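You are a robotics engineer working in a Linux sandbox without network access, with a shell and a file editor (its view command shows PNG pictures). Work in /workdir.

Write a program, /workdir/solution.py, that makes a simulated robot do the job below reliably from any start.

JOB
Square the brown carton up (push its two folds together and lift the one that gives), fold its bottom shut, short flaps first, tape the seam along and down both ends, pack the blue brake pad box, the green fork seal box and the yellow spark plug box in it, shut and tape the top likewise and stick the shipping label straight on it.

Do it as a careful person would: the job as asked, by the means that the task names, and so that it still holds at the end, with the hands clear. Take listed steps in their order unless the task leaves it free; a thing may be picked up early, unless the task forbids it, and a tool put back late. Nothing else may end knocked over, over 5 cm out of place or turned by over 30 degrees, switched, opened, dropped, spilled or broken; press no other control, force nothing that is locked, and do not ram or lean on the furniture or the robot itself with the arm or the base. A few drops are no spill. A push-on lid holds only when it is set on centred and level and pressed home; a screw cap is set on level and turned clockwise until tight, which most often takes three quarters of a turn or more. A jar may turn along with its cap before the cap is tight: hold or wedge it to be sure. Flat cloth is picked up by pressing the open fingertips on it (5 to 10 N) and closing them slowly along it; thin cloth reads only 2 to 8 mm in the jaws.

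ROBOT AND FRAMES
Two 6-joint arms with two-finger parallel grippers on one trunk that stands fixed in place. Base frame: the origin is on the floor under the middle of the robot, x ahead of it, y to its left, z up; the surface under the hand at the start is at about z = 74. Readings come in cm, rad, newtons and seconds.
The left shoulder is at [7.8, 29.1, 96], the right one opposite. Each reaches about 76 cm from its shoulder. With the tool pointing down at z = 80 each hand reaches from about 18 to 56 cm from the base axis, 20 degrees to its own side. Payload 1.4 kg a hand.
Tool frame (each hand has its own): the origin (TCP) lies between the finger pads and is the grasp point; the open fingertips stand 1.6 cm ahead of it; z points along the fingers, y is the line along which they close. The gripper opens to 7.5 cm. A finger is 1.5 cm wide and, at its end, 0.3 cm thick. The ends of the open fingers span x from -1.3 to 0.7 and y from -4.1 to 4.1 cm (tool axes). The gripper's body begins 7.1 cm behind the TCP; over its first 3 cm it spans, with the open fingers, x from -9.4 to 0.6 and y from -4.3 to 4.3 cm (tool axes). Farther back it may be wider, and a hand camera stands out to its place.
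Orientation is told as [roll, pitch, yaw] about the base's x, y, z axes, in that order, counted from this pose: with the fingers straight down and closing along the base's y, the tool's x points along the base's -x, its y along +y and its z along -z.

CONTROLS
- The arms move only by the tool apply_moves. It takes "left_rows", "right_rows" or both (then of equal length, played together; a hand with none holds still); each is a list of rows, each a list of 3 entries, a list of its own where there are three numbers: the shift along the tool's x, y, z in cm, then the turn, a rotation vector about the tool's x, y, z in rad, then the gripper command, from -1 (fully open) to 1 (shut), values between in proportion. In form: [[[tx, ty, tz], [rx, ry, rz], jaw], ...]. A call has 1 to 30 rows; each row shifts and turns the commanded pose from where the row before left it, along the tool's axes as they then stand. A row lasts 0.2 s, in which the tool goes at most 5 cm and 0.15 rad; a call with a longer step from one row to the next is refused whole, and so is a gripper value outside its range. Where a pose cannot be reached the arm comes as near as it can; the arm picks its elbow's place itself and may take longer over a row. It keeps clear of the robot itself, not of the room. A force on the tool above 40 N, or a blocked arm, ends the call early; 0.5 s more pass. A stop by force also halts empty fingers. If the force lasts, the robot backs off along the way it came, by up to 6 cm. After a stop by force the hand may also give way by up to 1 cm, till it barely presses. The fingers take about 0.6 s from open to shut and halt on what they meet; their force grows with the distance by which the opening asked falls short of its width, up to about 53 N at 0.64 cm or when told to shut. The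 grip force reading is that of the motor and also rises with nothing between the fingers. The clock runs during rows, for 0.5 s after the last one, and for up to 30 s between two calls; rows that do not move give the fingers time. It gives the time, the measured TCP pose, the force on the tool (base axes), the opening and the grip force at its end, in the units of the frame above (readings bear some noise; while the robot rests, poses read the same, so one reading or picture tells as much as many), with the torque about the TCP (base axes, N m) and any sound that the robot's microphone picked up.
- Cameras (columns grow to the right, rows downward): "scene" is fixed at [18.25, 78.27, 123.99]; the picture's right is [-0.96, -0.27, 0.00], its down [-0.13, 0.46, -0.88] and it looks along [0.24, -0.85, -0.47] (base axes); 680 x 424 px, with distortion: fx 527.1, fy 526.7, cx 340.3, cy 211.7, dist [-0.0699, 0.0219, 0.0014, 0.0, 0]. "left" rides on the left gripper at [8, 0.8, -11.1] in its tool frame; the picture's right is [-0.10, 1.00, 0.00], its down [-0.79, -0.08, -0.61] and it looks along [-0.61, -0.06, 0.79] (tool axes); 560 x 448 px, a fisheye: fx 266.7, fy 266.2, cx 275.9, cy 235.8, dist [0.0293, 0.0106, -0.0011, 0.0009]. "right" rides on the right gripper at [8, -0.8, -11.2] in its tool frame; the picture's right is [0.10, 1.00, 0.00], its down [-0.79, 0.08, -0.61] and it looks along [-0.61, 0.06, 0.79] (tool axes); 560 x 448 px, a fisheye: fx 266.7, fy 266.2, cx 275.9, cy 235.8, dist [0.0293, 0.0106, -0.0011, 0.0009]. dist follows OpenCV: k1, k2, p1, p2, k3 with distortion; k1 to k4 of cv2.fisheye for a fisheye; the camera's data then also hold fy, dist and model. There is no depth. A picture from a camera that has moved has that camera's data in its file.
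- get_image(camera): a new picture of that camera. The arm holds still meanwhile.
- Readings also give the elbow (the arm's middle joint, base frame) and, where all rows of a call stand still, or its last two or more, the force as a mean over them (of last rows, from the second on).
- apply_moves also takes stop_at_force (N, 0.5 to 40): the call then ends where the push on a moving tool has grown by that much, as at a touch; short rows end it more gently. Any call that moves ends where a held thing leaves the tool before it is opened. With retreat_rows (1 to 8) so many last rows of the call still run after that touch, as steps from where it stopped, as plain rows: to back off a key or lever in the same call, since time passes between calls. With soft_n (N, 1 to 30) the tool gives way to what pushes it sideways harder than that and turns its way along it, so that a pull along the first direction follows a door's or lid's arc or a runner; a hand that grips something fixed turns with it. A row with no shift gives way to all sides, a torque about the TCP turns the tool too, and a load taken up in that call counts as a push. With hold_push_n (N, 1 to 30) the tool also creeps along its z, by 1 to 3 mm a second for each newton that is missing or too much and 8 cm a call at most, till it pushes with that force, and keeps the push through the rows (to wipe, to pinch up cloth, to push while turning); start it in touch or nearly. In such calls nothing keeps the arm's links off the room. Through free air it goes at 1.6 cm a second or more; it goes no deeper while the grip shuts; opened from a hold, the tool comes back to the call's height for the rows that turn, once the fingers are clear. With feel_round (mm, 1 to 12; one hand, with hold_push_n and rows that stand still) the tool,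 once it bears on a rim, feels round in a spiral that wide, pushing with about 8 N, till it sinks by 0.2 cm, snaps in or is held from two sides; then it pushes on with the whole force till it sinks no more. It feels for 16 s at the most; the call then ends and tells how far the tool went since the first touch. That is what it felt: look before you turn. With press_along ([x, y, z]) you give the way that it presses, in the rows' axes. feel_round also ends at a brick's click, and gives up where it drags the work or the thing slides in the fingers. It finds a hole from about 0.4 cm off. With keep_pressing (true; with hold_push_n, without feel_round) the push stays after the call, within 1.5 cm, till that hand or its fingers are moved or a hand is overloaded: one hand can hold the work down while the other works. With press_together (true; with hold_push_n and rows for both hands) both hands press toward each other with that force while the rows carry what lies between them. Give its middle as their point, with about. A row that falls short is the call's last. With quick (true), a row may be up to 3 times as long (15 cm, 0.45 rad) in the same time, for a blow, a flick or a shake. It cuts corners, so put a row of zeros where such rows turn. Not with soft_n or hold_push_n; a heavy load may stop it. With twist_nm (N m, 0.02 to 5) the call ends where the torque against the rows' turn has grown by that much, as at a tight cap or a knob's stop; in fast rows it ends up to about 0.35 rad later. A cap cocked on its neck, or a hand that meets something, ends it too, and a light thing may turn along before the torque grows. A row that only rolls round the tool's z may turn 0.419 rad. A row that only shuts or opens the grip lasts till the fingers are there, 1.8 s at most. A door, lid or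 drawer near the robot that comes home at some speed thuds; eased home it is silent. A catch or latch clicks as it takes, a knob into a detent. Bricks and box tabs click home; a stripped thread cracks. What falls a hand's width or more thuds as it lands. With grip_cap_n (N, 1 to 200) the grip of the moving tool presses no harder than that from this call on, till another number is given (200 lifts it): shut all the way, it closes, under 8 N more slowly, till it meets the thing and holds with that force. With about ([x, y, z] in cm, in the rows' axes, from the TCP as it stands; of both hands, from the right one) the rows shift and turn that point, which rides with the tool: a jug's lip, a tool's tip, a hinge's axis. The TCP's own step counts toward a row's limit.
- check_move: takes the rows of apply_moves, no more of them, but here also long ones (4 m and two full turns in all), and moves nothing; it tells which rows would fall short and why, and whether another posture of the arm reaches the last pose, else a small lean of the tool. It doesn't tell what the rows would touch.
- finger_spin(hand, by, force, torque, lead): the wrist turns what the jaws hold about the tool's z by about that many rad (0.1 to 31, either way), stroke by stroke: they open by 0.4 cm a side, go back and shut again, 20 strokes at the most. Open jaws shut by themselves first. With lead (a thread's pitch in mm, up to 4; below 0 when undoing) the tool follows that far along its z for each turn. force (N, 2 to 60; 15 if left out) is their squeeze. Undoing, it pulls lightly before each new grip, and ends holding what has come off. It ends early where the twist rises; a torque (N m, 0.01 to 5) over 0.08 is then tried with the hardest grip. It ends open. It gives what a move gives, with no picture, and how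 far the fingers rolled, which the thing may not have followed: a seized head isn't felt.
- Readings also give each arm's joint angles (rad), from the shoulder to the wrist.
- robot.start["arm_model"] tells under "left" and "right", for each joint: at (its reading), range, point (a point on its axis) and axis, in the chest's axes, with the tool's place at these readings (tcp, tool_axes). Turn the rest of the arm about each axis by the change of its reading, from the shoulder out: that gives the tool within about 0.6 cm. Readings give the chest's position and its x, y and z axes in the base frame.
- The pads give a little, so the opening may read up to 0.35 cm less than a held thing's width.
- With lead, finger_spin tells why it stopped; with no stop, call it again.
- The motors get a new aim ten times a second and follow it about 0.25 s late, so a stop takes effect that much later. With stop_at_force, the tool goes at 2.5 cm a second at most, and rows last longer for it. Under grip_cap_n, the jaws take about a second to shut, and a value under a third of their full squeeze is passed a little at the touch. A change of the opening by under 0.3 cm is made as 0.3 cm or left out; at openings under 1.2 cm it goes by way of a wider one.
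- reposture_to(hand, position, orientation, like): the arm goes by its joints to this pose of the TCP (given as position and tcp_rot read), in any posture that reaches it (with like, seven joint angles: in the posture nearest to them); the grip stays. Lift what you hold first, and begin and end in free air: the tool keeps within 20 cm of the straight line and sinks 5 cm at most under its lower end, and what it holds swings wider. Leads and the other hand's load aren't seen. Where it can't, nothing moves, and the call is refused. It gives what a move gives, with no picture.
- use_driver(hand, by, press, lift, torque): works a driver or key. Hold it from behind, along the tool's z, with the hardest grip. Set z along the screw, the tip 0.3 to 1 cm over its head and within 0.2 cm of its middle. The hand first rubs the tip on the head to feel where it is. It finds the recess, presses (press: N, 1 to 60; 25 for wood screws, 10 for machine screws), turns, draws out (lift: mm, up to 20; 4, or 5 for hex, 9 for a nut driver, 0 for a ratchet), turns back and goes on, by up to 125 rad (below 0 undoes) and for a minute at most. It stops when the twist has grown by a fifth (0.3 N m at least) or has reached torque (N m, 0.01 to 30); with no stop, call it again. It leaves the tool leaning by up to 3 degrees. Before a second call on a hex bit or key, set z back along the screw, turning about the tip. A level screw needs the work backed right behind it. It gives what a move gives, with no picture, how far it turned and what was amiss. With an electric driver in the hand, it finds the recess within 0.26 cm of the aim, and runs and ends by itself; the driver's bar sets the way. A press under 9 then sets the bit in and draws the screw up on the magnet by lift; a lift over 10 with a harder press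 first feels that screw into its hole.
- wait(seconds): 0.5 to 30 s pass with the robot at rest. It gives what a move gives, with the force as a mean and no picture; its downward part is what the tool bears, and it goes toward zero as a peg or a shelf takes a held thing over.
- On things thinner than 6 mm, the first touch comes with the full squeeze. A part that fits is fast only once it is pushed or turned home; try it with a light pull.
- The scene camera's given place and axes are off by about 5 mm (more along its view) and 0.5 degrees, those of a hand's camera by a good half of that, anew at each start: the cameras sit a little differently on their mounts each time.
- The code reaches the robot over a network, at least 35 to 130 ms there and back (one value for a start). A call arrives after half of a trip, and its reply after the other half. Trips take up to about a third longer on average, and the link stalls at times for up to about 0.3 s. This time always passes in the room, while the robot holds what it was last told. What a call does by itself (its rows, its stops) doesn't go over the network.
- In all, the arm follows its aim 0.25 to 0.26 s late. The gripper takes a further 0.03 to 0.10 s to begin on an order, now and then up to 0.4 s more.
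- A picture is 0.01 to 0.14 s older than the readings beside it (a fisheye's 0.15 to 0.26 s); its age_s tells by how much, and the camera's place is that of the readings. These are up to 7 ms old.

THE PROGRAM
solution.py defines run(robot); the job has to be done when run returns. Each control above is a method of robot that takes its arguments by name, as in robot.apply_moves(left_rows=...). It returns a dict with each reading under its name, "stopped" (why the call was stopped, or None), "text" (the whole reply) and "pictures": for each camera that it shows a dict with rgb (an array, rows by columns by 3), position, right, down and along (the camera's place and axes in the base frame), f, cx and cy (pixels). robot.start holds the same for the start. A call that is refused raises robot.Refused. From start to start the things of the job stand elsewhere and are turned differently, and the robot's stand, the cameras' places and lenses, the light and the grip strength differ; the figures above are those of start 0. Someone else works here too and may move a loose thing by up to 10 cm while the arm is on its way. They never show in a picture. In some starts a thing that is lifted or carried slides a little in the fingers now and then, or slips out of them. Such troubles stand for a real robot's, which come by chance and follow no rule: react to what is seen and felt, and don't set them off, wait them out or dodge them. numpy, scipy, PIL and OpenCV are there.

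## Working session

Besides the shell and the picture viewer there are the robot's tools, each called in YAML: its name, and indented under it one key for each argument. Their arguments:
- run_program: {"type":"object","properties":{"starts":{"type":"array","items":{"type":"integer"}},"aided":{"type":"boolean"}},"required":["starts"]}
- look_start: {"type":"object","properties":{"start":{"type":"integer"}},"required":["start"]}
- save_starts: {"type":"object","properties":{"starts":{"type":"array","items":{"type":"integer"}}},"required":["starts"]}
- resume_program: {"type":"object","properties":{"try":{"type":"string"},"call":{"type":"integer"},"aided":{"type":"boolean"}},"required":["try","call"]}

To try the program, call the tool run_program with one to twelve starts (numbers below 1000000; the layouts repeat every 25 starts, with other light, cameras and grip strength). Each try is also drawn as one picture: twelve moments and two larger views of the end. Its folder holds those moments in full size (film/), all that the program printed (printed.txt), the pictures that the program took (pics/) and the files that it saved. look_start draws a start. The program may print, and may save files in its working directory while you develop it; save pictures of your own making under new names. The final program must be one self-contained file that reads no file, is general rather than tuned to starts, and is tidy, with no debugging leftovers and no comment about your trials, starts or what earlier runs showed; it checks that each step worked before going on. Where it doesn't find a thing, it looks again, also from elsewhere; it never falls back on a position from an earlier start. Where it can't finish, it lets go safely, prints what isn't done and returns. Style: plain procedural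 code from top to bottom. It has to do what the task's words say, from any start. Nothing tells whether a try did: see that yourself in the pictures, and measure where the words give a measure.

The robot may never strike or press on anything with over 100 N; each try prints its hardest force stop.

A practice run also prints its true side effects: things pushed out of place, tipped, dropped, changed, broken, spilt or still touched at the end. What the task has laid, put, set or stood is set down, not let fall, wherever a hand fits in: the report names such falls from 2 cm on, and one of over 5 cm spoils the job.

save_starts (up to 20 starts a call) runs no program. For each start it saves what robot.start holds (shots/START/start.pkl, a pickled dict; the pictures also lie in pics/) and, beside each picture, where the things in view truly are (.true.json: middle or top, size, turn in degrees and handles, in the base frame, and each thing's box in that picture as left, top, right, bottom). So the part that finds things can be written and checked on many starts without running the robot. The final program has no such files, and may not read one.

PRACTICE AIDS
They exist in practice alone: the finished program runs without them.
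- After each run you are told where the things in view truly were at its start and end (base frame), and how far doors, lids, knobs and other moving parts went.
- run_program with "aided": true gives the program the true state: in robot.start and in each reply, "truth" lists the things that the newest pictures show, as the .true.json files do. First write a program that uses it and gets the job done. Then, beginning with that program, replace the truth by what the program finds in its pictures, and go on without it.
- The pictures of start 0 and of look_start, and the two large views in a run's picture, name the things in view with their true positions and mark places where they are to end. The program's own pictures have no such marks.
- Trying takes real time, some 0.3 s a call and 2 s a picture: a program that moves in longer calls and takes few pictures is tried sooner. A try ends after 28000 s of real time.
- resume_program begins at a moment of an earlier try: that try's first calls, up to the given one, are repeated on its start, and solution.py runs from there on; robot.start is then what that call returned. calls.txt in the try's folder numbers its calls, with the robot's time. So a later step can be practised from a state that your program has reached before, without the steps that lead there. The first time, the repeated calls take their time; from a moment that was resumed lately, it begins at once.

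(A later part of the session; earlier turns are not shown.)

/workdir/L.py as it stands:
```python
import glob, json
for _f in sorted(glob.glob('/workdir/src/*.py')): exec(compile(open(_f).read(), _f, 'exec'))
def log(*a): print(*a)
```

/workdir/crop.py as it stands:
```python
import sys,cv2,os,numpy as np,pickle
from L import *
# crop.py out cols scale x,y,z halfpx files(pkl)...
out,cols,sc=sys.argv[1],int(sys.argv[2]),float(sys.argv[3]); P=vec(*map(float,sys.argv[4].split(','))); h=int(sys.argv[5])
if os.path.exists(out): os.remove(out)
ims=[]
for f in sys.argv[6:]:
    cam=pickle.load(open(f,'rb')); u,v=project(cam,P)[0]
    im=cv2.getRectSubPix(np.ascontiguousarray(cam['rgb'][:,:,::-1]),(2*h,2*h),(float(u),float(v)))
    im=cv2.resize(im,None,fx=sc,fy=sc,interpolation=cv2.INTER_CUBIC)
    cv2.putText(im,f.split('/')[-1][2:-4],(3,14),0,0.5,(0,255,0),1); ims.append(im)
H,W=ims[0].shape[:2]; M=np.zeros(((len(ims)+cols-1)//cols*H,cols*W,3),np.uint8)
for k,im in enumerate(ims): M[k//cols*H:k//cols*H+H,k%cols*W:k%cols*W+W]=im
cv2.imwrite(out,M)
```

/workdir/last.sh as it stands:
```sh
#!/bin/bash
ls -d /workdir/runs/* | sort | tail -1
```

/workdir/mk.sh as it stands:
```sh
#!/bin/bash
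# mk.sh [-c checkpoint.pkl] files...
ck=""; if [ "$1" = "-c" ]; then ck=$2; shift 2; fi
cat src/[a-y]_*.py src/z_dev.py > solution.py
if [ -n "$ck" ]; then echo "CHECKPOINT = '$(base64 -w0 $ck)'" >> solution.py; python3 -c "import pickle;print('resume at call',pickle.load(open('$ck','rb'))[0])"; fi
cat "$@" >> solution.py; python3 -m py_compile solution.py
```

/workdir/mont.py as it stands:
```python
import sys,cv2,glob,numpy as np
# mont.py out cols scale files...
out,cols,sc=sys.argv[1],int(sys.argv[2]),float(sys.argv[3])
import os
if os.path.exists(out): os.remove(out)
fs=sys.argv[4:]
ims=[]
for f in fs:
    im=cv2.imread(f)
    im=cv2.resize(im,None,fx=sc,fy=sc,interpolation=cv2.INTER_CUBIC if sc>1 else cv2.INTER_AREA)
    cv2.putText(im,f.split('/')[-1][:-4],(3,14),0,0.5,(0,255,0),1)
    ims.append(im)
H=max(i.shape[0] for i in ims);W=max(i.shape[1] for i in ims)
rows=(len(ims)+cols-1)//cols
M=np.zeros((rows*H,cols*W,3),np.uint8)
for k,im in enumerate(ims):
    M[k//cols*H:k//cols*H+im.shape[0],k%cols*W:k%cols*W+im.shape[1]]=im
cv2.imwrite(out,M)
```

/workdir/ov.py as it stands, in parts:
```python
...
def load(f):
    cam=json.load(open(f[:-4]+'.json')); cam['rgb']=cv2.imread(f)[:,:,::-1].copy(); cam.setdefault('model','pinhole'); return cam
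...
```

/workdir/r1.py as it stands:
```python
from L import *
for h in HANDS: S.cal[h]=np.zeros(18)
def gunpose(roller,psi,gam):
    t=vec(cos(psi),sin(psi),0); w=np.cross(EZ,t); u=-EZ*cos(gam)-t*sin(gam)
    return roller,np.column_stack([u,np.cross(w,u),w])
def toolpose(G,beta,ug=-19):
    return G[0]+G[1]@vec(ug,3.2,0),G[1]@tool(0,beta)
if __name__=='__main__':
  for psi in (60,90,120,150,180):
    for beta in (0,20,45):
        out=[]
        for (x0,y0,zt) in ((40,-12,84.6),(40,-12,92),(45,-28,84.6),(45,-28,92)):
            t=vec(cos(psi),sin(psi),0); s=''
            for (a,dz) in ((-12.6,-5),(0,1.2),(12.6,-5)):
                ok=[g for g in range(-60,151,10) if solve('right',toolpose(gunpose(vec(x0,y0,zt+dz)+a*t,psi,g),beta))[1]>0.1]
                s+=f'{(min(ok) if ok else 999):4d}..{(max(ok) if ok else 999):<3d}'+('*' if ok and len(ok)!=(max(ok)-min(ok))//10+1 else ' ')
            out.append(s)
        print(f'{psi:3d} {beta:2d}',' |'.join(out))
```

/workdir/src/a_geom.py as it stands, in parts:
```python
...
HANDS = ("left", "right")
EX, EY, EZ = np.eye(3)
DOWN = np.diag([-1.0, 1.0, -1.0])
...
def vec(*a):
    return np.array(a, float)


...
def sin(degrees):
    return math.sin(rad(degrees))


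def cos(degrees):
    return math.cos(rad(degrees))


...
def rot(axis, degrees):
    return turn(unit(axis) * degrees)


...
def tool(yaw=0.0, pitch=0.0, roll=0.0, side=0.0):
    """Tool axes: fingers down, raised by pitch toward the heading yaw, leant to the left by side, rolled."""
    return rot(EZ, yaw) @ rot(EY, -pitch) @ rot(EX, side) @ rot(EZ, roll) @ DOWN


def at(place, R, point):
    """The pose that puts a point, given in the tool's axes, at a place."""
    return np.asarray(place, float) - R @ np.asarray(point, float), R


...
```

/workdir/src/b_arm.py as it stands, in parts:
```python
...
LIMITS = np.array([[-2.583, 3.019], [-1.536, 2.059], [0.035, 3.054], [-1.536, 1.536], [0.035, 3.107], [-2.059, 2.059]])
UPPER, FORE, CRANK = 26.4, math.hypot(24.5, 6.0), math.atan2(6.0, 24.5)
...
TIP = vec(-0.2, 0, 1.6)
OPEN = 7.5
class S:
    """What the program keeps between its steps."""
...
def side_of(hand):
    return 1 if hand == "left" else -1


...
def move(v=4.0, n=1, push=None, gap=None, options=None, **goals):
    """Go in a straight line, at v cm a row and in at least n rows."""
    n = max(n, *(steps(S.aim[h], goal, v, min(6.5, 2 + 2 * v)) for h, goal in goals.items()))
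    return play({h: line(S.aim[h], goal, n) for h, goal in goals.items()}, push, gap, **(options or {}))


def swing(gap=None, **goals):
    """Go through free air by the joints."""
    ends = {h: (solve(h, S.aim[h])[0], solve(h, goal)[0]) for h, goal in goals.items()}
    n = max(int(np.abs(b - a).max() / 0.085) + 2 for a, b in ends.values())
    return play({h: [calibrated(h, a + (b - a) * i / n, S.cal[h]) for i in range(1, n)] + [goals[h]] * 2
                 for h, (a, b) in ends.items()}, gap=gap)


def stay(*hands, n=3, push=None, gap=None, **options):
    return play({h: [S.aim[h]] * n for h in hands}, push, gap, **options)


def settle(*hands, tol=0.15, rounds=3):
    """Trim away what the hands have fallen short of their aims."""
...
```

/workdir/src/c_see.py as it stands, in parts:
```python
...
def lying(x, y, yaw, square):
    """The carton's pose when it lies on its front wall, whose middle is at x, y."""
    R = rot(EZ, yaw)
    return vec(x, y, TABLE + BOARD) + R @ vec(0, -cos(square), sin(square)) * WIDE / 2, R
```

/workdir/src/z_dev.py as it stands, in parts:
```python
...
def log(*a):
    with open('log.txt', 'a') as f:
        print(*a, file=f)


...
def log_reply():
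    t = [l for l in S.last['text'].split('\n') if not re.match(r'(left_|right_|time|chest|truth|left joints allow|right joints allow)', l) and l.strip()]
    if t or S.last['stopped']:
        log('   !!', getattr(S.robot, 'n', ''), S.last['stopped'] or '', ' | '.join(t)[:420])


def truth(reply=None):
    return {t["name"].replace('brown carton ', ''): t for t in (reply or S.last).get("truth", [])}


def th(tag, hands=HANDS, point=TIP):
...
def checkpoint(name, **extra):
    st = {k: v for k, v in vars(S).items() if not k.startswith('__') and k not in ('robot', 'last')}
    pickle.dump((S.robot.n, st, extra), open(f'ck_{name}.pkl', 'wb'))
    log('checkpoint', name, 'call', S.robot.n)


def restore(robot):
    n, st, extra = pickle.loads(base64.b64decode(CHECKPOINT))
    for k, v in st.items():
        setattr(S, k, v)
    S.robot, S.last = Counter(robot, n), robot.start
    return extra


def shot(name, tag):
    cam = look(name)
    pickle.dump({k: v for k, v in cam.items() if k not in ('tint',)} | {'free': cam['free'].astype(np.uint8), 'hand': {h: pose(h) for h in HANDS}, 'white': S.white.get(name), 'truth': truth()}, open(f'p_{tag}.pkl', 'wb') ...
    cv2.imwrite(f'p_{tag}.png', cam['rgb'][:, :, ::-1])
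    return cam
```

View /workdir/v/a.png

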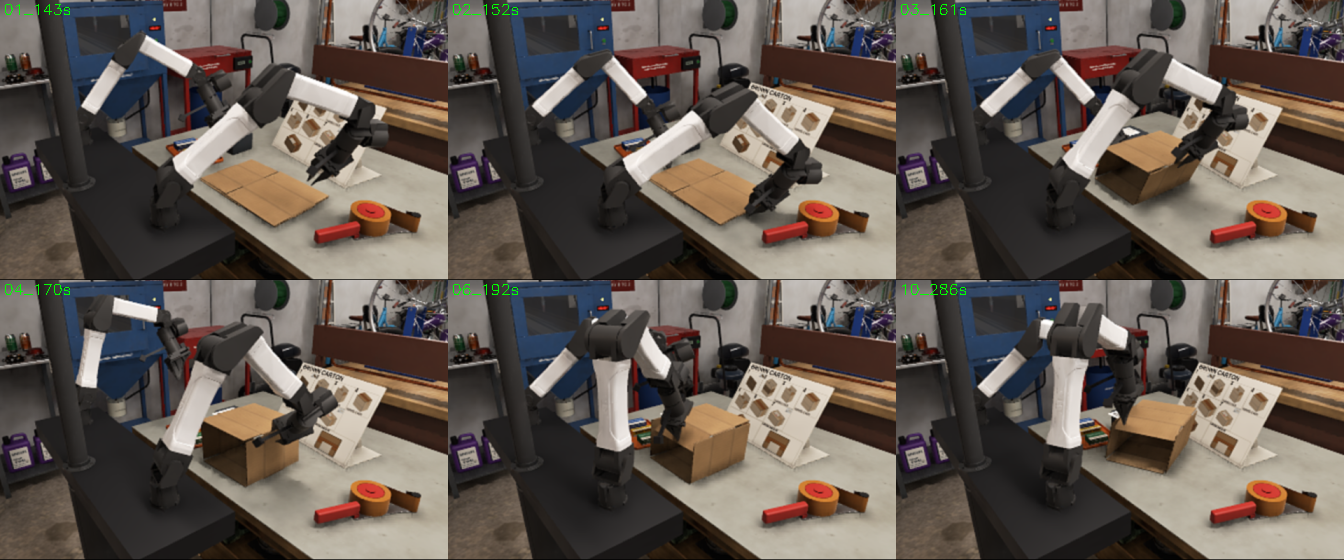

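```bash
cd /workdir; python3 - <<'E'
s=open('src/z_dev.py').read()
s=s.replace("    if t or S.last['stopped']:","    t = [l for l in t if not l.startswith('stops so far')]\n    if t or S.last['stopped']:")
open('src/z_dev.py','w').write(s)
E
cat > dev/g.py <<'E'

GRIP = (vec(-19.5, 3.2, 0), tool(0, 20))
def intool(*a):
    return GRIP[1].T @ (vec(*a) - GRIP[0])
def tp(g):
    return g[0] + g[1] @ GRIP[0], g[1] @ GRIP[1]
def rep(tag, hands=('right',)):
    th(tag, hands, intool(0, 0, 0))
    for k, t in truth().items():
        if ('tape' in k or 'strip' in k) and 'gun' not in k: log('     ', {a: b for a, b in t.items() if a not in ('box', 'handles')})
def take_gun_1():
    G = rot(EZ, -22); O = vec(53.3, -53.6, 76.9) - G @ vec(-14.07, 5.03, 0)
    swing(right=tp((O + 14 * EZ, G)), gap=dict(right=OPEN))
    move(v=2, right=tp((O + 4 * EZ, G))); settle('right')
    move(v=1, right=tp((O, G))); settle('right')
    stay('right', n=5, gap=dict(right=0)); stay('right')
    S.load['right'] = (4.5, intool(-13, 4.5, 0)); S.push['right'] = (np.zeros(3), intool(0, 0, 0))
    move(v=2, right=tp((O + 6 * EZ, G)))
E
cat > dev/e10.py <<'E'

def run(robot):
    restore(robot)
    pl = lying(49.1, -12.1, -1, 88)
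    C = lambda x, y, z: pl[0] + pl[1] @ vec(x, y, z)
    RL = tool(-35, 25)
    p, R = S.aim['right']
    move(right=(p + vec(-8, -8, 0), R))
    take_gun_1()
    swing(left=at(C(0, 0, 12), RL, TIP))
    move(v=1, left=at(C(0, 0, 7.9), RL, TIP)); settle('left')
    stay('left', push=dict(left=(0, 0, -18))); th('hold')
    g = lambda x, y, yaw: tp((C(x, y, 0), rot(EZ, yaw)))
    move(v=3, right=g(-3, -22, 20)); move(v=2, right=g(-3, -14.5, 55)); settle('right'); rep('near')
    checkpoint('wall')
    move(v=0.4, right=g(-3, -12.5, 55), push=dict(right=(0, 6, 0))); rep('press')
    move(v=0.6, right=g(4, -12.5, 55)); rep('run'); shot('scene', 'a'); shot('right', 'ar')
    move(v=0.6, right=g(5, -16, 55), push=dict(right=(0, 0, 0))); rep('off'); shot('scene', 'b')
    move(v=2, right=g(0, -28, 20)); rep('off'); shot('scene', 'c'); shot('right', 'cr')
E
./mk.sh -c ck_sq_1.pkl dev/g.py dev/e10.py; python3 dry.py 1
```

```text
resume at call 91
REACH left ((array([0.78, 1.16, 0.24, 1.34, 1.65, 0.12]), -0.4659443786152536), (array([ 48.39, -11.87,  95.21]), array([[-0.74,  0.57,  0.35],
       [ 0.52,  0.82, -0.24],
       [-0.42,  0.  , -0.91]])))
1 FAIL Trouble("a place is out of the left hand's reach") [(761, 'swing(left=at(C(0, 0, 12), RL, TIP))'), (338, 'return play({h: [calibrated(h, a + (b - a) * i / n, S.cal[h]) for i in range(1, n)] + [goals[h]] * 2'), (278, 'raise Trouble(f"a place is out of the {hand} hand\'s reach")')]
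```

```bash
cd /workdir; sed -i 's/RL = tool(-35, 25)/RL = tool(-42, 50)/' dev/e10.py; ./mk.sh -c ck_sq_1.pkl dev/g.py dev/e10.py; python3 dry.py 1
```

```text
resume at call 91
1 dry ok 16 calls 29 s
```

resume_program:
  try: "036_start1"
  call: 91
  aided: true

```text
start 1: the program ran to its end; ended at 224 s after 31 calls; force stops 0; side effects: pc carton left bottom is still touched; pc gun is still touched; picture: runs/038_start1/film.png
truly, at the start (base frame, cm): brown carton middle [48.0, -12.0, 74.2], turned -90.0 degrees; blue brake pad box middle [46.6, 25.2, 75.8], turned -9.0 degrees; brown carton inside top [43.5, -12.0, 81.8], turned -90.0 degrees; green fork seal box middle [43.9, 10.5, 75.7], turned -10.0 degrees; yellow spark plug box middle [45.8, 17.7, 75.7], turned -8.0 degrees; shipping label middle [59.9, 13.0, 81.5], turned -90.0 degrees; brown carton left bottom flap middle [39.5, -8.5, 74.8], turned to 0.0 degrees (shut 90.0, open 0.0); brown carton front bottom flap middle [39.1, -12.0, 74.2], turned to 0.0 degrees (shut 90.0, open 0.0); brown carton left wall middle [48.0, -8.5, 74.8], turned to 2.0 degrees (shut 90.0, open 0.0); brown carton back bottom flap middle [39.1, -27.0, 75.1], turned to 0.0 degrees (shut 90.0, open 0.0); brown carton right bottom flap middle [39.5, -30.5, 74.4], turned to -0.0 degrees (shut 90.0, open 0.0); brown carton back wall middle [48.0, -27.0, 75.1], turned to 178.0 degrees (shut 90.0, open 0.0); brown carton left top flap middle [56.5, -8.5, 74.8], turned to 0.0 degrees (shut 90.0, open 0.0); brown carton front top flap middle [56.9, -12.0, 74.2], turned to 0.0 degrees (shut 90.0, open 0.0); brown carton right wall middle [48.0, -30.5, 74.4], turned to 2.0 degrees (shut 90.0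, open 0.0); brown carton back top flap middle [56.9, -27.0, 75.1], turned to 0.0 degrees (shut 90.0, open 0.0)
truly, at the end (base frame, cm): blue brake pad box middle [46.6, 28.7, 75.8], turned -9.0 degrees; brown carton inside top [42.4, -3.1, 81.8], turned -92.0 degrees; green fork seal box middle [43.9, 14.1, 75.7], turned -10.0 degrees; yellow spark plug box middle [45.8, 21.2, 75.7], turned -8.0 degrees; shipping label middle [59.9, 13.1, 81.5], turned -91.0 degrees; brown carton left bottom flap middle [38.5, 0.9, 76.7], turned to 0.0 degrees (shut 90.0, open 0.0); brown carton front bottom flap middle [38.0, -3.0, 74.2], turned to 0.4 degrees (shut 90.0, open 0.0); red tape gun middle [33.9, -38.9, 80.9], turned 21.0 degrees; brown carton left wall middle [47.0, 0.6, 76.7], turned to 16.7 degrees (shut 90.0, open 0.0); brown carton back bottom flap middle [37.5, -17.3, 78.9], turned to 0.0 degrees (shut 90.0, open 0.0); brown carton left top flap middle [55.5, 0.3, 76.7], turned to 0.3 degrees (shut 90.0, open 0.0); brown carton back wall middle [46.3, -17.6, 78.9], turned to 163.4 degrees (shut 90.0, open 0.0); brown carton right bottom flap middle [37.7, -21.2, 76.3], turned to -0.0 degrees (shut 90.0, open 0.0); brown carton right wall middle [46.2, -21.5, 76.3], turned to 16.7 degrees (shut 90.0, open 0.0); brown carton back top flap middle [55.2, -18.0, 78.8], turned to 0.3 degrees (shut 90.0, open 0.0); brown carton right top flap middle [54.7, -21.8, 76.3], turned to 0.1 degrees (shut 90.0, open 0.0)
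truly, parts that move: brown carton left bottom flap turns from 90 (shut) to 0 (open) degrees: 0 at the start, 0 to 0.2 on the way, 0 at the end; brown carton front bottom flap turns from 90 (shut) to 0 (open) degrees: 0 at the start, 0 to 1.3 on the way, 0.4 at the end; brown carton left wall turns from 90 (shut) to 0 (open) degrees: 2 at the start, 2 to 87.8 on the way, 16.7 at the end; brown carton back bottom flap turns from 90 (shut) to 0 (open) degrees: 0 at the start, 0 to 0 on the way, 0 at the end; brown carton right bottom flap turns from 90 (shut) to 0 (open) degrees: -0 at the start, -0 to -0 on the way, -0 at the end; brown carton back wall turns from 90 (shut) to 0 (open) degrees: 178 at the start, 92.2 to 178 on the way, 163.4 at the end; brown carton left top flap turns from 90 (shut) to 0 (open) degrees: 0 at the start, 0 to 1.3 on the way, 0.3 at the end; brown carton front top flap turns from 90 (shut) to 0 (open) degrees: 0 at the start, 0 to 0.1 on the way, 0.1 at the end
```

```bash
cd /workdir; d=$(./last.sh); cat $d/log.txt
```

```text
hold   #108 [45.7, -5.2, 74.2] -99.0 0 fb=1 lt=1 lw=19 L[41.9 -6.  79.1] e[ -7.2   6.4 -10.6] F[0 0 3] g0.0 R[ 48.4 -53.2  81.8] e[0.1 0.3 0.3] F[ 1  0 -5] g2.2
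near   #113 [45.1, -1.9, 74.2] -99.0 0 fb=1 lt=1 lw=15 R[ 46.1 -27.7  81.5] e[ 0.3 -0.9 -0.4] F[-1 -8 -2] g2.2
checkpoint wall call 113
press  #114 [45.1, -1.9, 74.2] -99.0 0 fb=1 lt=1 lw=13 R[ 45.8 -27.   81.3] e[-0.1 -2.2 -0.5] F[ -4 -20   0] g2.3
run    #115 [46.5, -3.3, 74.2] -91.0 0 lw=2 R[ 52.3 -27.2  80.9] e[-0.6 -2.3 -0.9] F[ -5 -12  -1] g2.3
off    #118 0 0 0 lw=2 R[ 53.8 -28.3  82.6] e[-0.   0.2  0.8] F[-3 -1 -2] g2.2
off    #120 0 0 0 lw=17 R[ 48.8 -38.4  82.7] e[0.2 2.  0.8] F[ 3 -1 -4] g2.2
```

```bash
cd /workdir; cat > dev/e10.py <<'E'

def run(robot):
    restore(robot)
    pl = lying(49.1, -12.1, -1, 88)
    C = lambda x, y, z: pl[0] + pl[1] @ vec(x, y, z)
    RL = tool(-91, 50)
    p, R = S.aim['right']
    move(right=(p + vec(-8, -8, 0), R))
    take_gun_1()
    PL = vec(-1.0, 0, 1.6)
    swing(left=at(C(0, 16, 6), RL, PL), gap=dict(left=OPEN))
    move(v=1, left=at(C(0, 11.4, 0), RL, PL)); settle('left'); th('hold')
    g = lambda x, y, yaw: tp((C(x, y, 0), rot(EZ, yaw)))
    move(v=3, right=g(-3, -22, 20)); move(v=2, right=g(-3, -14.5, 55)); settle('right'); rep('near')
    checkpoint('wall')
    move(v=0.4, right=g(-3, -12.5, 55), left=S.aim['left'], push=dict(right=(0, 6, 0), left=(0, -6, 0))); rep('press')
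    move(v=0.6, right=g(4, -12.5, 55)); rep('run'); shot('scene', 'a'); shot('right', 'ar')
    move(v=0.6, right=g(5, -16, 55), left=S.aim['left'], push=dict(right=(0, 0, 0), left=(0, 0, 0))); rep('off'); shot('scene', 'b')
    move(v=2, right=g(0, -28, 20)); rep('off'); shot('scene', 'c'); shot('right', 'cr')
E
./mk.sh -c ck_sq_1.pkl dev/g.py dev/e10.py; python3 dry.py 1
```

```text
resume at call 91
1 dry ok 15 calls 28 s
```

resume_program:
  try: "036_start1"
  call: 91
  aided: true

```text
start 1: the program ran to its end; ended at 222 s after 28 calls; force stops 0; side effects: pc gun is still touched; picture: runs/039_start1/film.png
truly, at the start (base frame, cm): brown carton middle [48.0, -12.0, 74.2], turned -90.0 degrees; blue brake pad box middle [46.6, 25.2, 75.8], turned -9.0 degrees; brown carton inside top [43.5, -12.0, 81.8], turned -90.0 degrees; green fork seal box middle [43.9, 10.5, 75.7], turned -10.0 degrees; yellow spark plug box middle [45.8, 17.7, 75.7], turned -8.0 degrees; shipping label middle [59.9, 13.0, 81.5], turned -90.0 degrees; brown carton left bottom flap middle [39.5, -8.5, 74.8], turned to 0.0 degrees (shut 90.0, open 0.0); brown carton front bottom flap middle [39.1, -12.0, 74.2], turned to 0.0 degrees (shut 90.0, open 0.0); brown carton left wall middle [48.0, -8.5, 74.8], turned to 2.0 degrees (shut 90.0, open 0.0); brown carton back bottom flap middle [39.1, -27.0, 75.1], turned to 0.0 degrees (shut 90.0, open 0.0); brown carton right bottom flap middle [39.5, -30.5, 74.4], turned to -0.0 degrees (shut 90.0, open 0.0); brown carton back wall middle [48.0, -27.0, 75.1], turned to 178.0 degrees (shut 90.0, open 0.0); brown carton left top flap middle [56.5, -8.5, 74.8], turned to 0.0 degrees (shut 90.0, open 0.0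); brown carton front top flap middle [56.9, -12.0, 74.2], turned to 0.0 degrees (shut 90.0, open 0.0); brown carton right wall middle [48.0, -30.5, 74.4], turned to 2.0 degrees (shut 90.0, open 0.0); brown carton back top flap middle [56.9, -27.0, 75.1], turned to 0.0 degrees (shut 90.0, open 0.0)
truly, at the end (base frame, cm): brown carton middle [52.9, -11.9, 74.2], turned -90.0 degrees; blue brake pad box middle [46.6, 25.2, 75.8], turned -9.0 degrees; brown carton inside top [48.4, -11.9, 81.8], turned -90.0 degrees; green fork seal box middle [43.9, 10.5, 75.7], turned -10.0 degrees; yellow spark plug box middle [45.8, 17.7, 75.7], turned -8.0 degrees; shipping label middle [59.9, 13.0, 81.5], turned -90.0 degrees; brown carton left wall middle [52.9, -1.1, 81.9], turned to 86.8 degrees (shut 90.0, open 0.0); brown carton left bottom flap middle [44.4, -1.1, 81.9], turned to 0.0 degrees (shut 90.0, open 0.0); red tape gun middle [33.6, -39.8, 81.9], turned 20.0 degrees; brown carton left top flap middle [61.4, -1.2, 81.9], turned to 1.3 degrees (shut 90.0, open 0.0); brown carton back wall middle [52.9, -12.7, 89.5], turned to 93.2 degrees (shut 90.0, open 0.0); brown carton front bottom flap middle [44.0, -11.9, 74.3], turned to 1.3 degrees (shut 90.0, open 0.0); brown carton back bottom flap middle [44.0, -12.7, 89.5], turned to 0.0 degrees (shut 90.0, open 0.0); label feeder middle [62.5, 13.0, 77.7], turned -90.0 degrees; orange spares tray middle [45.4, 17.8, 74.7], turned -99.0 degrees; brown carton front top flap middle [61.7, -11.9, 74.2], turned to 0.1 degrees (shut 90.0, open 0.0)
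truly, parts that move: brown carton left bottom flap turns from 90 (shut) to 0 (open) degrees: 0 at the start, 0 to 0 on the way, 0 at the end; brown carton front bottom flap turns from 90 (shut) to 0 (open) degrees: 0 at the start, 0 to 1.3 on the way, 1.3 at the end; brown carton left wall turns from 90 (shut) to 0 (open) degrees: 2 at the start, 2 to 90 on the way, 86.8 at the end; brown carton back bottom flap turns from 90 (shut) to 0 (open) degrees: 0 at the start, 0 to 0 on the way, 0 at the end; brown carton right bottom flap turns from 90 (shut) to 0 (open) degrees: -0 at the start, -0 to -0 on the way, -0 at the end; brown carton back wall turns from 90 (shut) to 0 (open) degrees: 178 at the start, 90 to 178 on the way, 93.2 at the end; brown carton left top flap turns from 90 (shut) to 0 (open) degrees: 0 at the start, 0 to 1.3 on the way, 1.3 at the end; brown carton front top flap turns from 90 (shut) to 0 (open) degrees: 0 at the start, 0 to 0.1 on the way, 0.1 at the end
```

```bash
cd /workdir; d=$(./last.sh); cat $d/log.txt; python3 mont.py v/a.png 3 0.8 $d/p_{a,b,c}.png
```

```text
hold   #106 [49.3, -11.6, 74.2] -91.0 0 fb=1 bt=-1 lt=1 lw=88 L[49.3 -0.5 81.1] e[-0.  -0.1 -0.1] F[ 4 -1 -1] g7.5 R[ 48.4 -53.2  81.8] e[0.1 0.3 0.3] F[ 1  0 -5] g2.2
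near   #110 [49.3, -11.6, 74.2] -91.0 0 fb=1 bt=-1 lt=1 lw=88 R[ 45.7 -26.7  81.8] e[-0.1  0.1 -0.1] F[-2  2 -4] g2.2
checkpoint wall call 110
press  #111 [49.7, -11.7, 74.2] -91.0 0 fb=1 bt=-1 lt=1 lw=89 R[ 45.6 -24.3  81.8] e[-0.3  0.5 -0. ] F[ 2 -8 -5] g2.2
run    #112 [53.0, -11.7, 74.2] -89.0 0 fb=1 lt=1 lw=90 R[ 52.5 -24.3  82. ] e[-0.3  0.7  0.1] F[-4 -5 -4] g2.2
off    #115 [52.9, -11.9, 74.2] -90.0 0 fb=1 lt=1 lw=87 R[ 53.7 -27.6  82.5] e[-0.1  0.8  0.6] F[-4  1 -4] g2.2
off    #117 [52.9, -11.9, 74.2] -90.0 0 fb=1 lt=1 lw=87 R[ 48.3 -39.5  81.8] e[-0.3  0.8 -0. ] F[ 3 -2 -5] g2.2
```

View /workdir/v/a.png

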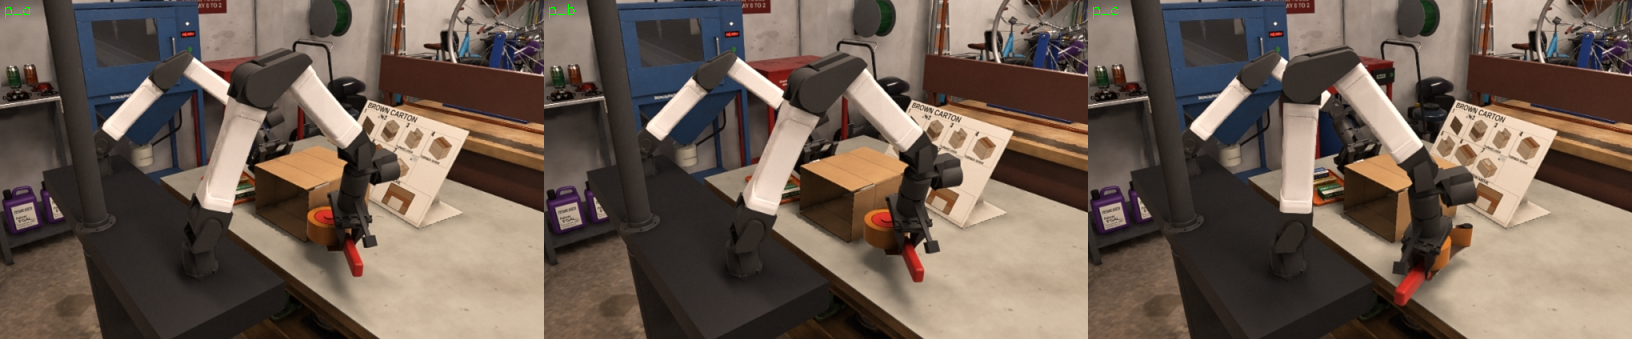

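```bash
cd /workdir; d=$(./last.sh); python3 crop.py v/b.png 3 3 51,-23,82 70 $d/p_{c,cr,ar}.pkl; python3 mont.py v/a.png 2 1 $d/film/11*.png $d/p_cr.png
```

```text
(no output)
```

View /workdir/v/b.png

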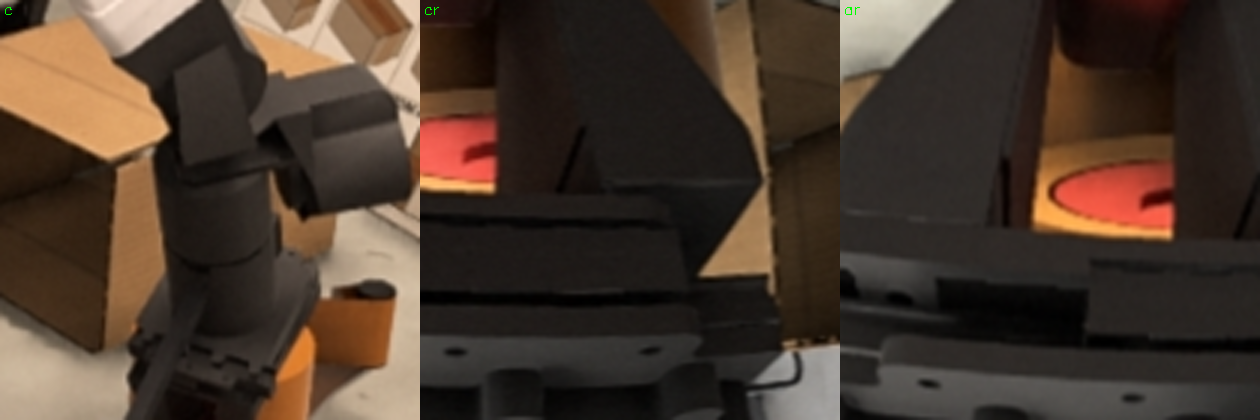

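```bash
cd /workdir; d=$(./last.sh); python3 -c "
import cv2
im=cv2.imread('$d/film.png');print(im.shape)
h=im.shape[0]
cv2.imwrite('v/a.png',im[int(h*0.55):])"
```

```text
(1000, 1280, 3)
```

View /workdir/v/a.png

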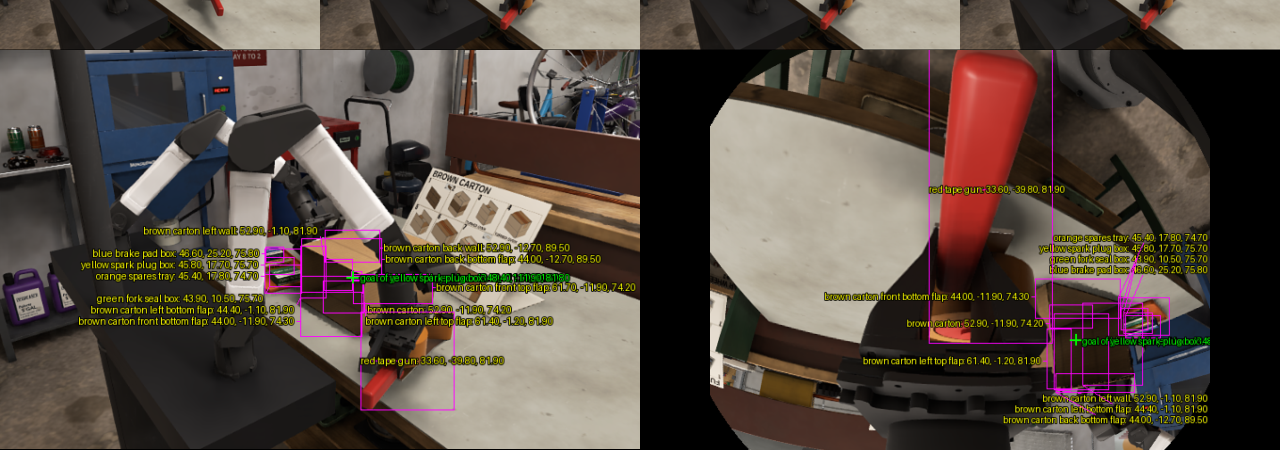

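```bash
cd /workdir; cp runs/039_start1/ck_wall.pkl ck_wall_1.pkl; cat > dev/e11.py <<'E'

def run(robot):
    restore(robot)
    pl = lying(49.1, -12.1, -1, 88)
    C = lambda x, y, z: pl[0] + pl[1] @ vec(x, y, z)
    g = lambda x, y, yaw: tp((C(x, y, 0), rot(EZ, yaw)))
    move(v=0.4, right=g(-3, -12.3, 55), left=S.aim['left'], push=dict(right=(0, 11, 0), left=(0, -11, 0))); rep('press', HANDS)
    for x in (-1, 1.5, 4):
        move(v=0.6, right=g(x, -12.3, 55)); rep('run', HANDS)
    move(v=0.6, right=g(5, -16, 55), left=S.aim['left'], push=dict(right=(0, 0, 0), left=(0, 0, 0))); rep('off')
    move(v=2, right=g(6, -26, 20)); rep('off')
    move(v=3, right=g(16, -40, -15)); rep('off'); shot('scene', 'c')
E
./mk.sh -c ck_wall_1.pkl dev/g.py dev/e11.py; python3 dry.py 1
```

```text
resume at call 110
1 dry ok 7 calls 11 s
```

resume_program:
  try: "039_start1"
  call: 110
  aided: true

```text
start 1: the program ran to its end; ended at 225 s after 8 calls; force stops 0; side effects: pc gun is still touched; picture: runs/040_start1/film.png
truly, at the start (base frame, cm): brown carton middle [48.0, -12.0, 74.2], turned -90.0 degrees; blue brake pad box middle [46.6, 25.2, 75.8], turned -9.0 degrees; brown carton inside top [43.5, -12.0, 81.8], turned -90.0 degrees; green fork seal box middle [43.9, 10.5, 75.7], turned -10.0 degrees; yellow spark plug box middle [45.8, 17.7, 75.7], turned -8.0 degrees; shipping label middle [59.9, 13.0, 81.5], turned -90.0 degrees; brown carton left bottom flap middle [39.5, -8.5, 74.8], turned to 0.0 degrees (shut 90.0, open 0.0); brown carton front bottom flap middle [39.1, -12.0, 74.2], turned to 0.0 degrees (shut 90.0, open 0.0); brown carton left wall middle [48.0, -8.5, 74.8], turned to 2.0 degrees (shut 90.0, open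 0.0); brown carton back bottom flap middle [39.1, -27.0, 75.1], turned to 0.0 degrees (shut 90.0, open 0.0); brown carton right bottom flap middle [39.5, -30.5, 74.4], turned to -0.0 degrees (shut 90.0, open 0.0); brown carton back wall middle [48.0, -27.0, 75.1], turned to 178.0 degrees (shut 90.0, open 0.0); brown carton left top flap middle [56.5, -8.5, 74.8], turned to 0.0 degrees (shut 90.0, open 0.0); brown carton front top flap middle [56.9, -12.0, 74.2], turned to 0.0 degrees (shut 90.0, open 0.0); brown carton right wall middle [48.0, -30.5, 74.4], turned to 2.0 degrees (shut 90.0, open 0.0); brown carton back top flap middle [56.9, -27.0, 75.1], turned to 0.0 degrees (shut 90.0, open 0.0)
truly, at the end (base frame, cm): brown carton middle [55.1, -12.1, 74.2], turned -90.0 degrees; blue brake pad box middle [46.6, 25.2, 75.8], turned -9.0 degrees; brown carton inside top [50.6, -12.1, 81.8], turned -90.0 degrees; green fork seal box middle [43.9, 10.5, 75.7], turned -10.0 degrees; yellow spark plug box middle [45.8, 17.7, 75.7], turned -8.0 degrees; shipping label middle [59.9, 13.0, 81.5], turned -90.0 degrees; brown carton left bottom flap middle [46.5, -1.3, 81.9], turned to 1.5 degrees (shut 90.0, open 0.0); brown carton left wall middle [55.0, -1.2, 81.9], turned to 87.6 degrees (shut 90.0, open 0.0); red tape gun middle [52.2, -43.1, 81.7], turned -15.0 degrees; brown carton left top flap middle [63.5, -1.2, 81.9], turned to 1.3 degrees (shut 90.0, open 0.0); brown carton front bottom flap middle [46.2, -12.1, 74.3], turned to 1.2 degrees (shut 90.0, open 0.0); brown carton back bottom flap middle [46.2, -12.7, 89.5], turned to 0.0 degrees (shut 90.0, open 0.0); brown carton back wall middle [55.1, -12.7, 89.5], turned to 92.4 degrees (shut 90.0, open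 0.0); label feeder middle [62.5, 13.0, 77.7], turned -90.0 degrees; orange spares tray middle [45.4, 17.8, 74.7], turned -99.0 degrees; brown carton right bottom flap middle [46.6, -23.6, 81.8], turned to -0.0 degrees (shut 90.0, open 0.0)
truly, parts that move: brown carton left bottom flap turns from 90 (shut) to 0 (open) degrees: 0 at the start, 0 to 4 on the way, 1.5 at the end; brown carton front bottom flap turns from 90 (shut) to 0 (open) degrees: 0 at the start, 0 to 1.3 on the way, 1.2 at the end; brown carton left wall turns from 90 (shut) to 0 (open) degrees: 2 at the start, 2 to 91.4 on the way, 87.6 at the end; brown carton back bottom flap turns from 90 (shut) to 0 (open) degrees: 0 at the start, 0 to 0 on the way, 0 at the end; brown carton right bottom flap turns from 90 (shut) to 0 (open) degrees: -0 at the start, -0 to -0 on the way, -0 at the end; brown carton back wall turns from 90 (shut) to 0 (open) degrees: 178 at the start, 88.7 to 178 on the way, 92.4 at the end; brown carton left top flap turns from 90 (shut) to 0 (open) degrees: 0 at the start, 0 to 1.3 on the way, 1.3 at the end; brown carton front top flap turns from 90 (shut) to 0 (open) degrees: 0 at the start, 0 to 0.1 on the way, 0.1 at the end
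```

```bash
cd /workdir; d=$(./last.sh); cat $d/log.txt; python3 crop.py v/b.png 3 4 55,-23,82 70 $d/p_c.pkl
```

```text
press  #111 [49.8, -11.8, 74.2] -91.0 0 fb=1 bt=-1 lt=1 lw=90 L[ 45.7 -16.2  91.7] e[-0.1 -0.3 -0.2] F[ 3 11 -1] g7.5 R[ 45.3 -23.9  81.9] e[-0.6  0.7  0.1] F[  0 -14  -4] g2.2
run    #112 [50.6, -11.8, 74.2] -91.0 0 fb=1 lb=1 bt=-1 lt=1 lw=91 L[ 45.8 -16.2  91.7] e[-0.1 -0.3 -0.2] F[ 5  9 -1] g7.5 R[ 47.4 -23.7  82.1] e[-0.5  0.9  0.3] F[ -3 -10  -4] g2.3
run    #113 [53.2, -11.8, 74.2] -92.0 0 fb=1 lb=4 lt=1 lw=91 L[ 45.9 -16.2  91.7] e[ 0.1 -0.3 -0.1] F[ 4  9 -2] g7.5 R[ 49.7 -23.6  82.2] e[-0.6  1.1  0.3] F[ -3 -10  -3] g2.3
run    #114 [55.2, -11.8, 74.2] -89.0 0 fb=1 lb=2 lt=1 lw=91 L[ 46.1 -16.2  91.8] e[ 0.2 -0.3 -0.1] F[ 4  9 -2] g7.5 R[ 52.4 -23.6  82.2] e[-0.5  1.1  0.3] F[ -3 -10  -4] g2.3
off    #115 [55.1, -12.1, 74.2] -90.0 0 fb=1 lb=2 lt=1 lw=88 R[ 53.8 -27.6  82.7] e[-0.   0.9  0.8] F[-3  1 -4] g2.2
off    #116 [55.1, -12.1, 74.2] -90.0 0 fb=1 lb=2 lt=1 lw=88 R[ 54.4 -37.5  81.8] e[-0.3  0.9 -0.1] F[ 3 -1 -4] g2.2
off    #117 [55.1, -12.1, 74.2] -90.0 0 fb=1 lb=2 lt=1 lw=88 R[ 64.8 -51.7  82.4] e[0.4 1.  0.5] F[-4  1 -4] g2.2
```

View /workdir/v/b.png

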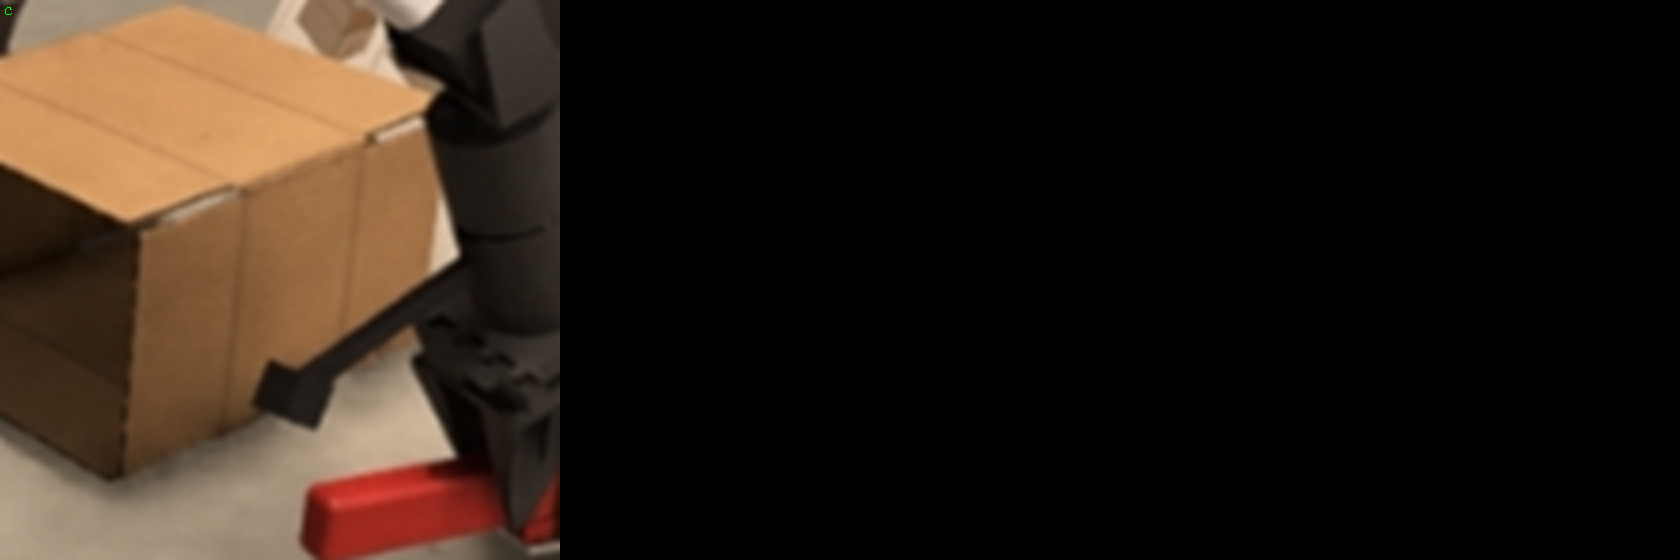

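```bash
cd /workdir; cat > fast.py <<'E'
from L import *
def margins(hand,P,R):
    """vectorised ik margin; P (n,3), R (n,3,3)"""
    s=side_of(hand); w=P-R@vec(4.4,0,16.63)-vec(6,30*s,96)
    yaw=np.arctan2(w[:,1],w[:,0]); c,sn=np.cos(yaw),np.sin(yaw)
    Z=np.zeros((len(P),3,3)); Z[:,0,0]=c;Z[:,0,1]=sn;Z[:,1,0]=-sn;Z[:,1,1]=c;Z[:,2,2]=1
    M=Z@R@DOWN
    pitch,side,roll=np.arctan2(M[:,0,2],M[:,2,2]),-np.arcsin(np.clip(M[:,1,2],-1,1)),np.arctan2(M[:,1,0],M[:,1,1])
    r,h=np.hypot(w[:,0],w[:,1])-2+7.4*np.sin(pitch),w[:,2]+7.4*np.cos(pitch); d=np.hypot(r,h)
    bend=np.arccos(np.clip((d*d-UPPER**2-FORE**2)/(2*UPPER*FORE),-1,1))
    lift=np.arctan2(r,h)-np.arctan2(FORE*np.sin(bend),UPPER+FORE*np.cos(bend))
    q=np.column_stack([-s*yaw,lift,bend+CRANK,pitch-lift-bend-CRANK+np.pi,np.pi/2+s*side,s*roll])
    return np.minimum(np.minimum((q-LIMITS[:,0]).min(1),(LIMITS[:,1]-q).min(1)),(UPPER+FORE-d)/10),q
E
cat > r6.py <<'E'
from fast import *
from r1 import gunpose
import itertools
def best(x0,y0,zt,psi,grip,ug):
    t=vec(cos(psi),sin(psi),0); out=[]
    W=[(-12.6,-4.5,(-30,8)),(-12.6,0,(-30,8)),(-11,1.2,(-30,60)),(0,1.2,(-30,90)),(11,1.2,(-30,90)),(12.6,0,(30,120)),(12.6,-4.5,(55,120))]
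    for a,dz,(g0,g1) in W:
        gs=np.linspace(g0,g1,12); G=np.array([GP[(psi,round(g))] for g in gs])
        P=vec(x0,y0,zt+dz)+a*t+G@vec(ug,3.2,0); m=margins('right',P,G@grip)[0]
        out.append((m.max(),gs[m.argmax()]))
    return out
PS=range(45,211,15)
GP={(p,g):gunpose(None,p,g)[1] for p in PS for g in range(-40,131)}
if __name__=='__main__':
  for name,grips in (('normal',{b:tool(0,b) for b in (-10,5,20,35,50,65)}),('reversed',{b:tool(180,-b) for b in (-20,0,15,30,45)})):
    for zt in (84.6,92):
      print(name,zt)
      for y0 in (-5,-15,-25,-35):
        s=f'  y{y0:4d} '
        for x0 in (36,42,48):
            r=sorted(((min(m for m,_ in best(x0,y0,zt,p,R,-18.5)),p,b) for p in PS for b,R in grips.items()),reverse=True)
            s+=f'| x{x0} '+' '.join(f'{m:.2f}@{p}/{b}' for m,p,b in r[:3])
        print(s)
E
python3 r6.py
```

```text
normal 84.6
  y  -5 | x36 0.10@195/50 0.06@180/50 0.04@180/65| x42 -0.11@165/35 -0.12@165/65 -0.16@180/65| x48 -0.08@180/20 -0.09@165/35 -0.10@165/50
  y -15 | x36 0.19@180/20 0.16@165/50 0.15@180/65| x42 0.18@180/20 0.14@180/35 0.07@165/50| x48 -0.11@150/35 -0.13@150/65 -0.15@150/50
  y -25 | x36 0.29@150/35 0.13@165/65 0.12@150/50| x42 0.22@165/20 0.18@150/50 0.15@165/50| x48 -0.01@150/65 -0.08@165/20 -0.13@165/35
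  y -35 | x36 0.31@135/35 0.25@135/20 0.17@150/65| x42 0.19@135/50 0.18@150/20 0.14@150/50| x48 0.04@135/65 -0.02@150/5 -0.13@120/35
normal 92
  y  -5 | x36 0.01@195/5 -0.02@180/50 -0.08@180/20| x42 -0.03@180/20 -0.06@180/35 -0.08@165/50| x48 -0.09@165/35 -0.24@165/-10 -0.27@150/50
  y -15 | x36 0.10@180/20 0.01@165/35 -0.08@180/50| x42 0.04@165/50 -0.05@165/20 -0.07@150/35| x48 -0.02@165/20 -0.07@150/50 -0.11@150/35
  y -25 | x36 0.06@150/20 -0.04@165/20 -0.05@165/50| x42 -0.00@150/50 -0.13@165/20 -0.17@135/35| x48 -0.05@150/20 -0.05@150/35 -0.12@135/35
  y -35 | x36 0.25@135/20 0.05@135/35 -0.02@120/35| x42 -0.02@135/50 -0.15@120/50 -0.16@120/35| x48 -0.05@135/20 -0.08@135/35 -0.12@135/50
reversed 84.6
  y  -5 | x36 0.48@150/15 0.47@165/45 0.45@135/15| x42 0.61@135/15 0.60@150/30 0.49@150/45| x48 0.64@135/15 0.59@150/30 0.57@135/30
  y -15 | x36 0.42@135/15 0.40@165/45 0.39@150/45| x42 0.48@150/45 0.47@120/15 0.46@135/30| x48 0.62@120/15 0.62@135/30 0.50@135/45
  y -25 | x36 0.39@120/45 0.39@150/45 0.38@135/45| x42 0.43@135/45 0.41@105/15 0.41@120/15| x48 0.55@105/15 0.54@120/30 0.47@120/15
  y -35 | x36 0.39@135/45 0.39@105/45 0.38@120/45| x42 0.43@120/45 0.42@90/15 0.40@105/30| x48 0.54@90/15 0.53@105/30 0.50@105/15
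reversed 92
  y  -5 | x36 0.60@150/15 0.54@165/30 0.51@120/0| x42 0.64@120/0 0.61@135/15 0.60@150/30| x48 0.76@135/15 0.67@120/0 0.58@105/0
  y -15 | x36 0.47@120/0 0.42@135/15 0.39@150/45| x42 0.55@135/15 0.53@105/0 0.50@150/30| x48 0.65@105/0 0.62@120/15 0.58@135/15
  y -25 | x36 0.44@105/0 0.36@135/45 0.33@90/0| x42 0.52@120/15 0.48@135/30 0.48@90/0| x48 0.60@90/0 0.58@120/15 0.55@105/15
  y -35 | x36 0.44@90/0 0.36@75/0 0.34@105/15| x42 0.50@105/15 0.49@120/30 0.48@75/0| x48 0.62@105/15 0.58@75/0 0.54@90/15
```

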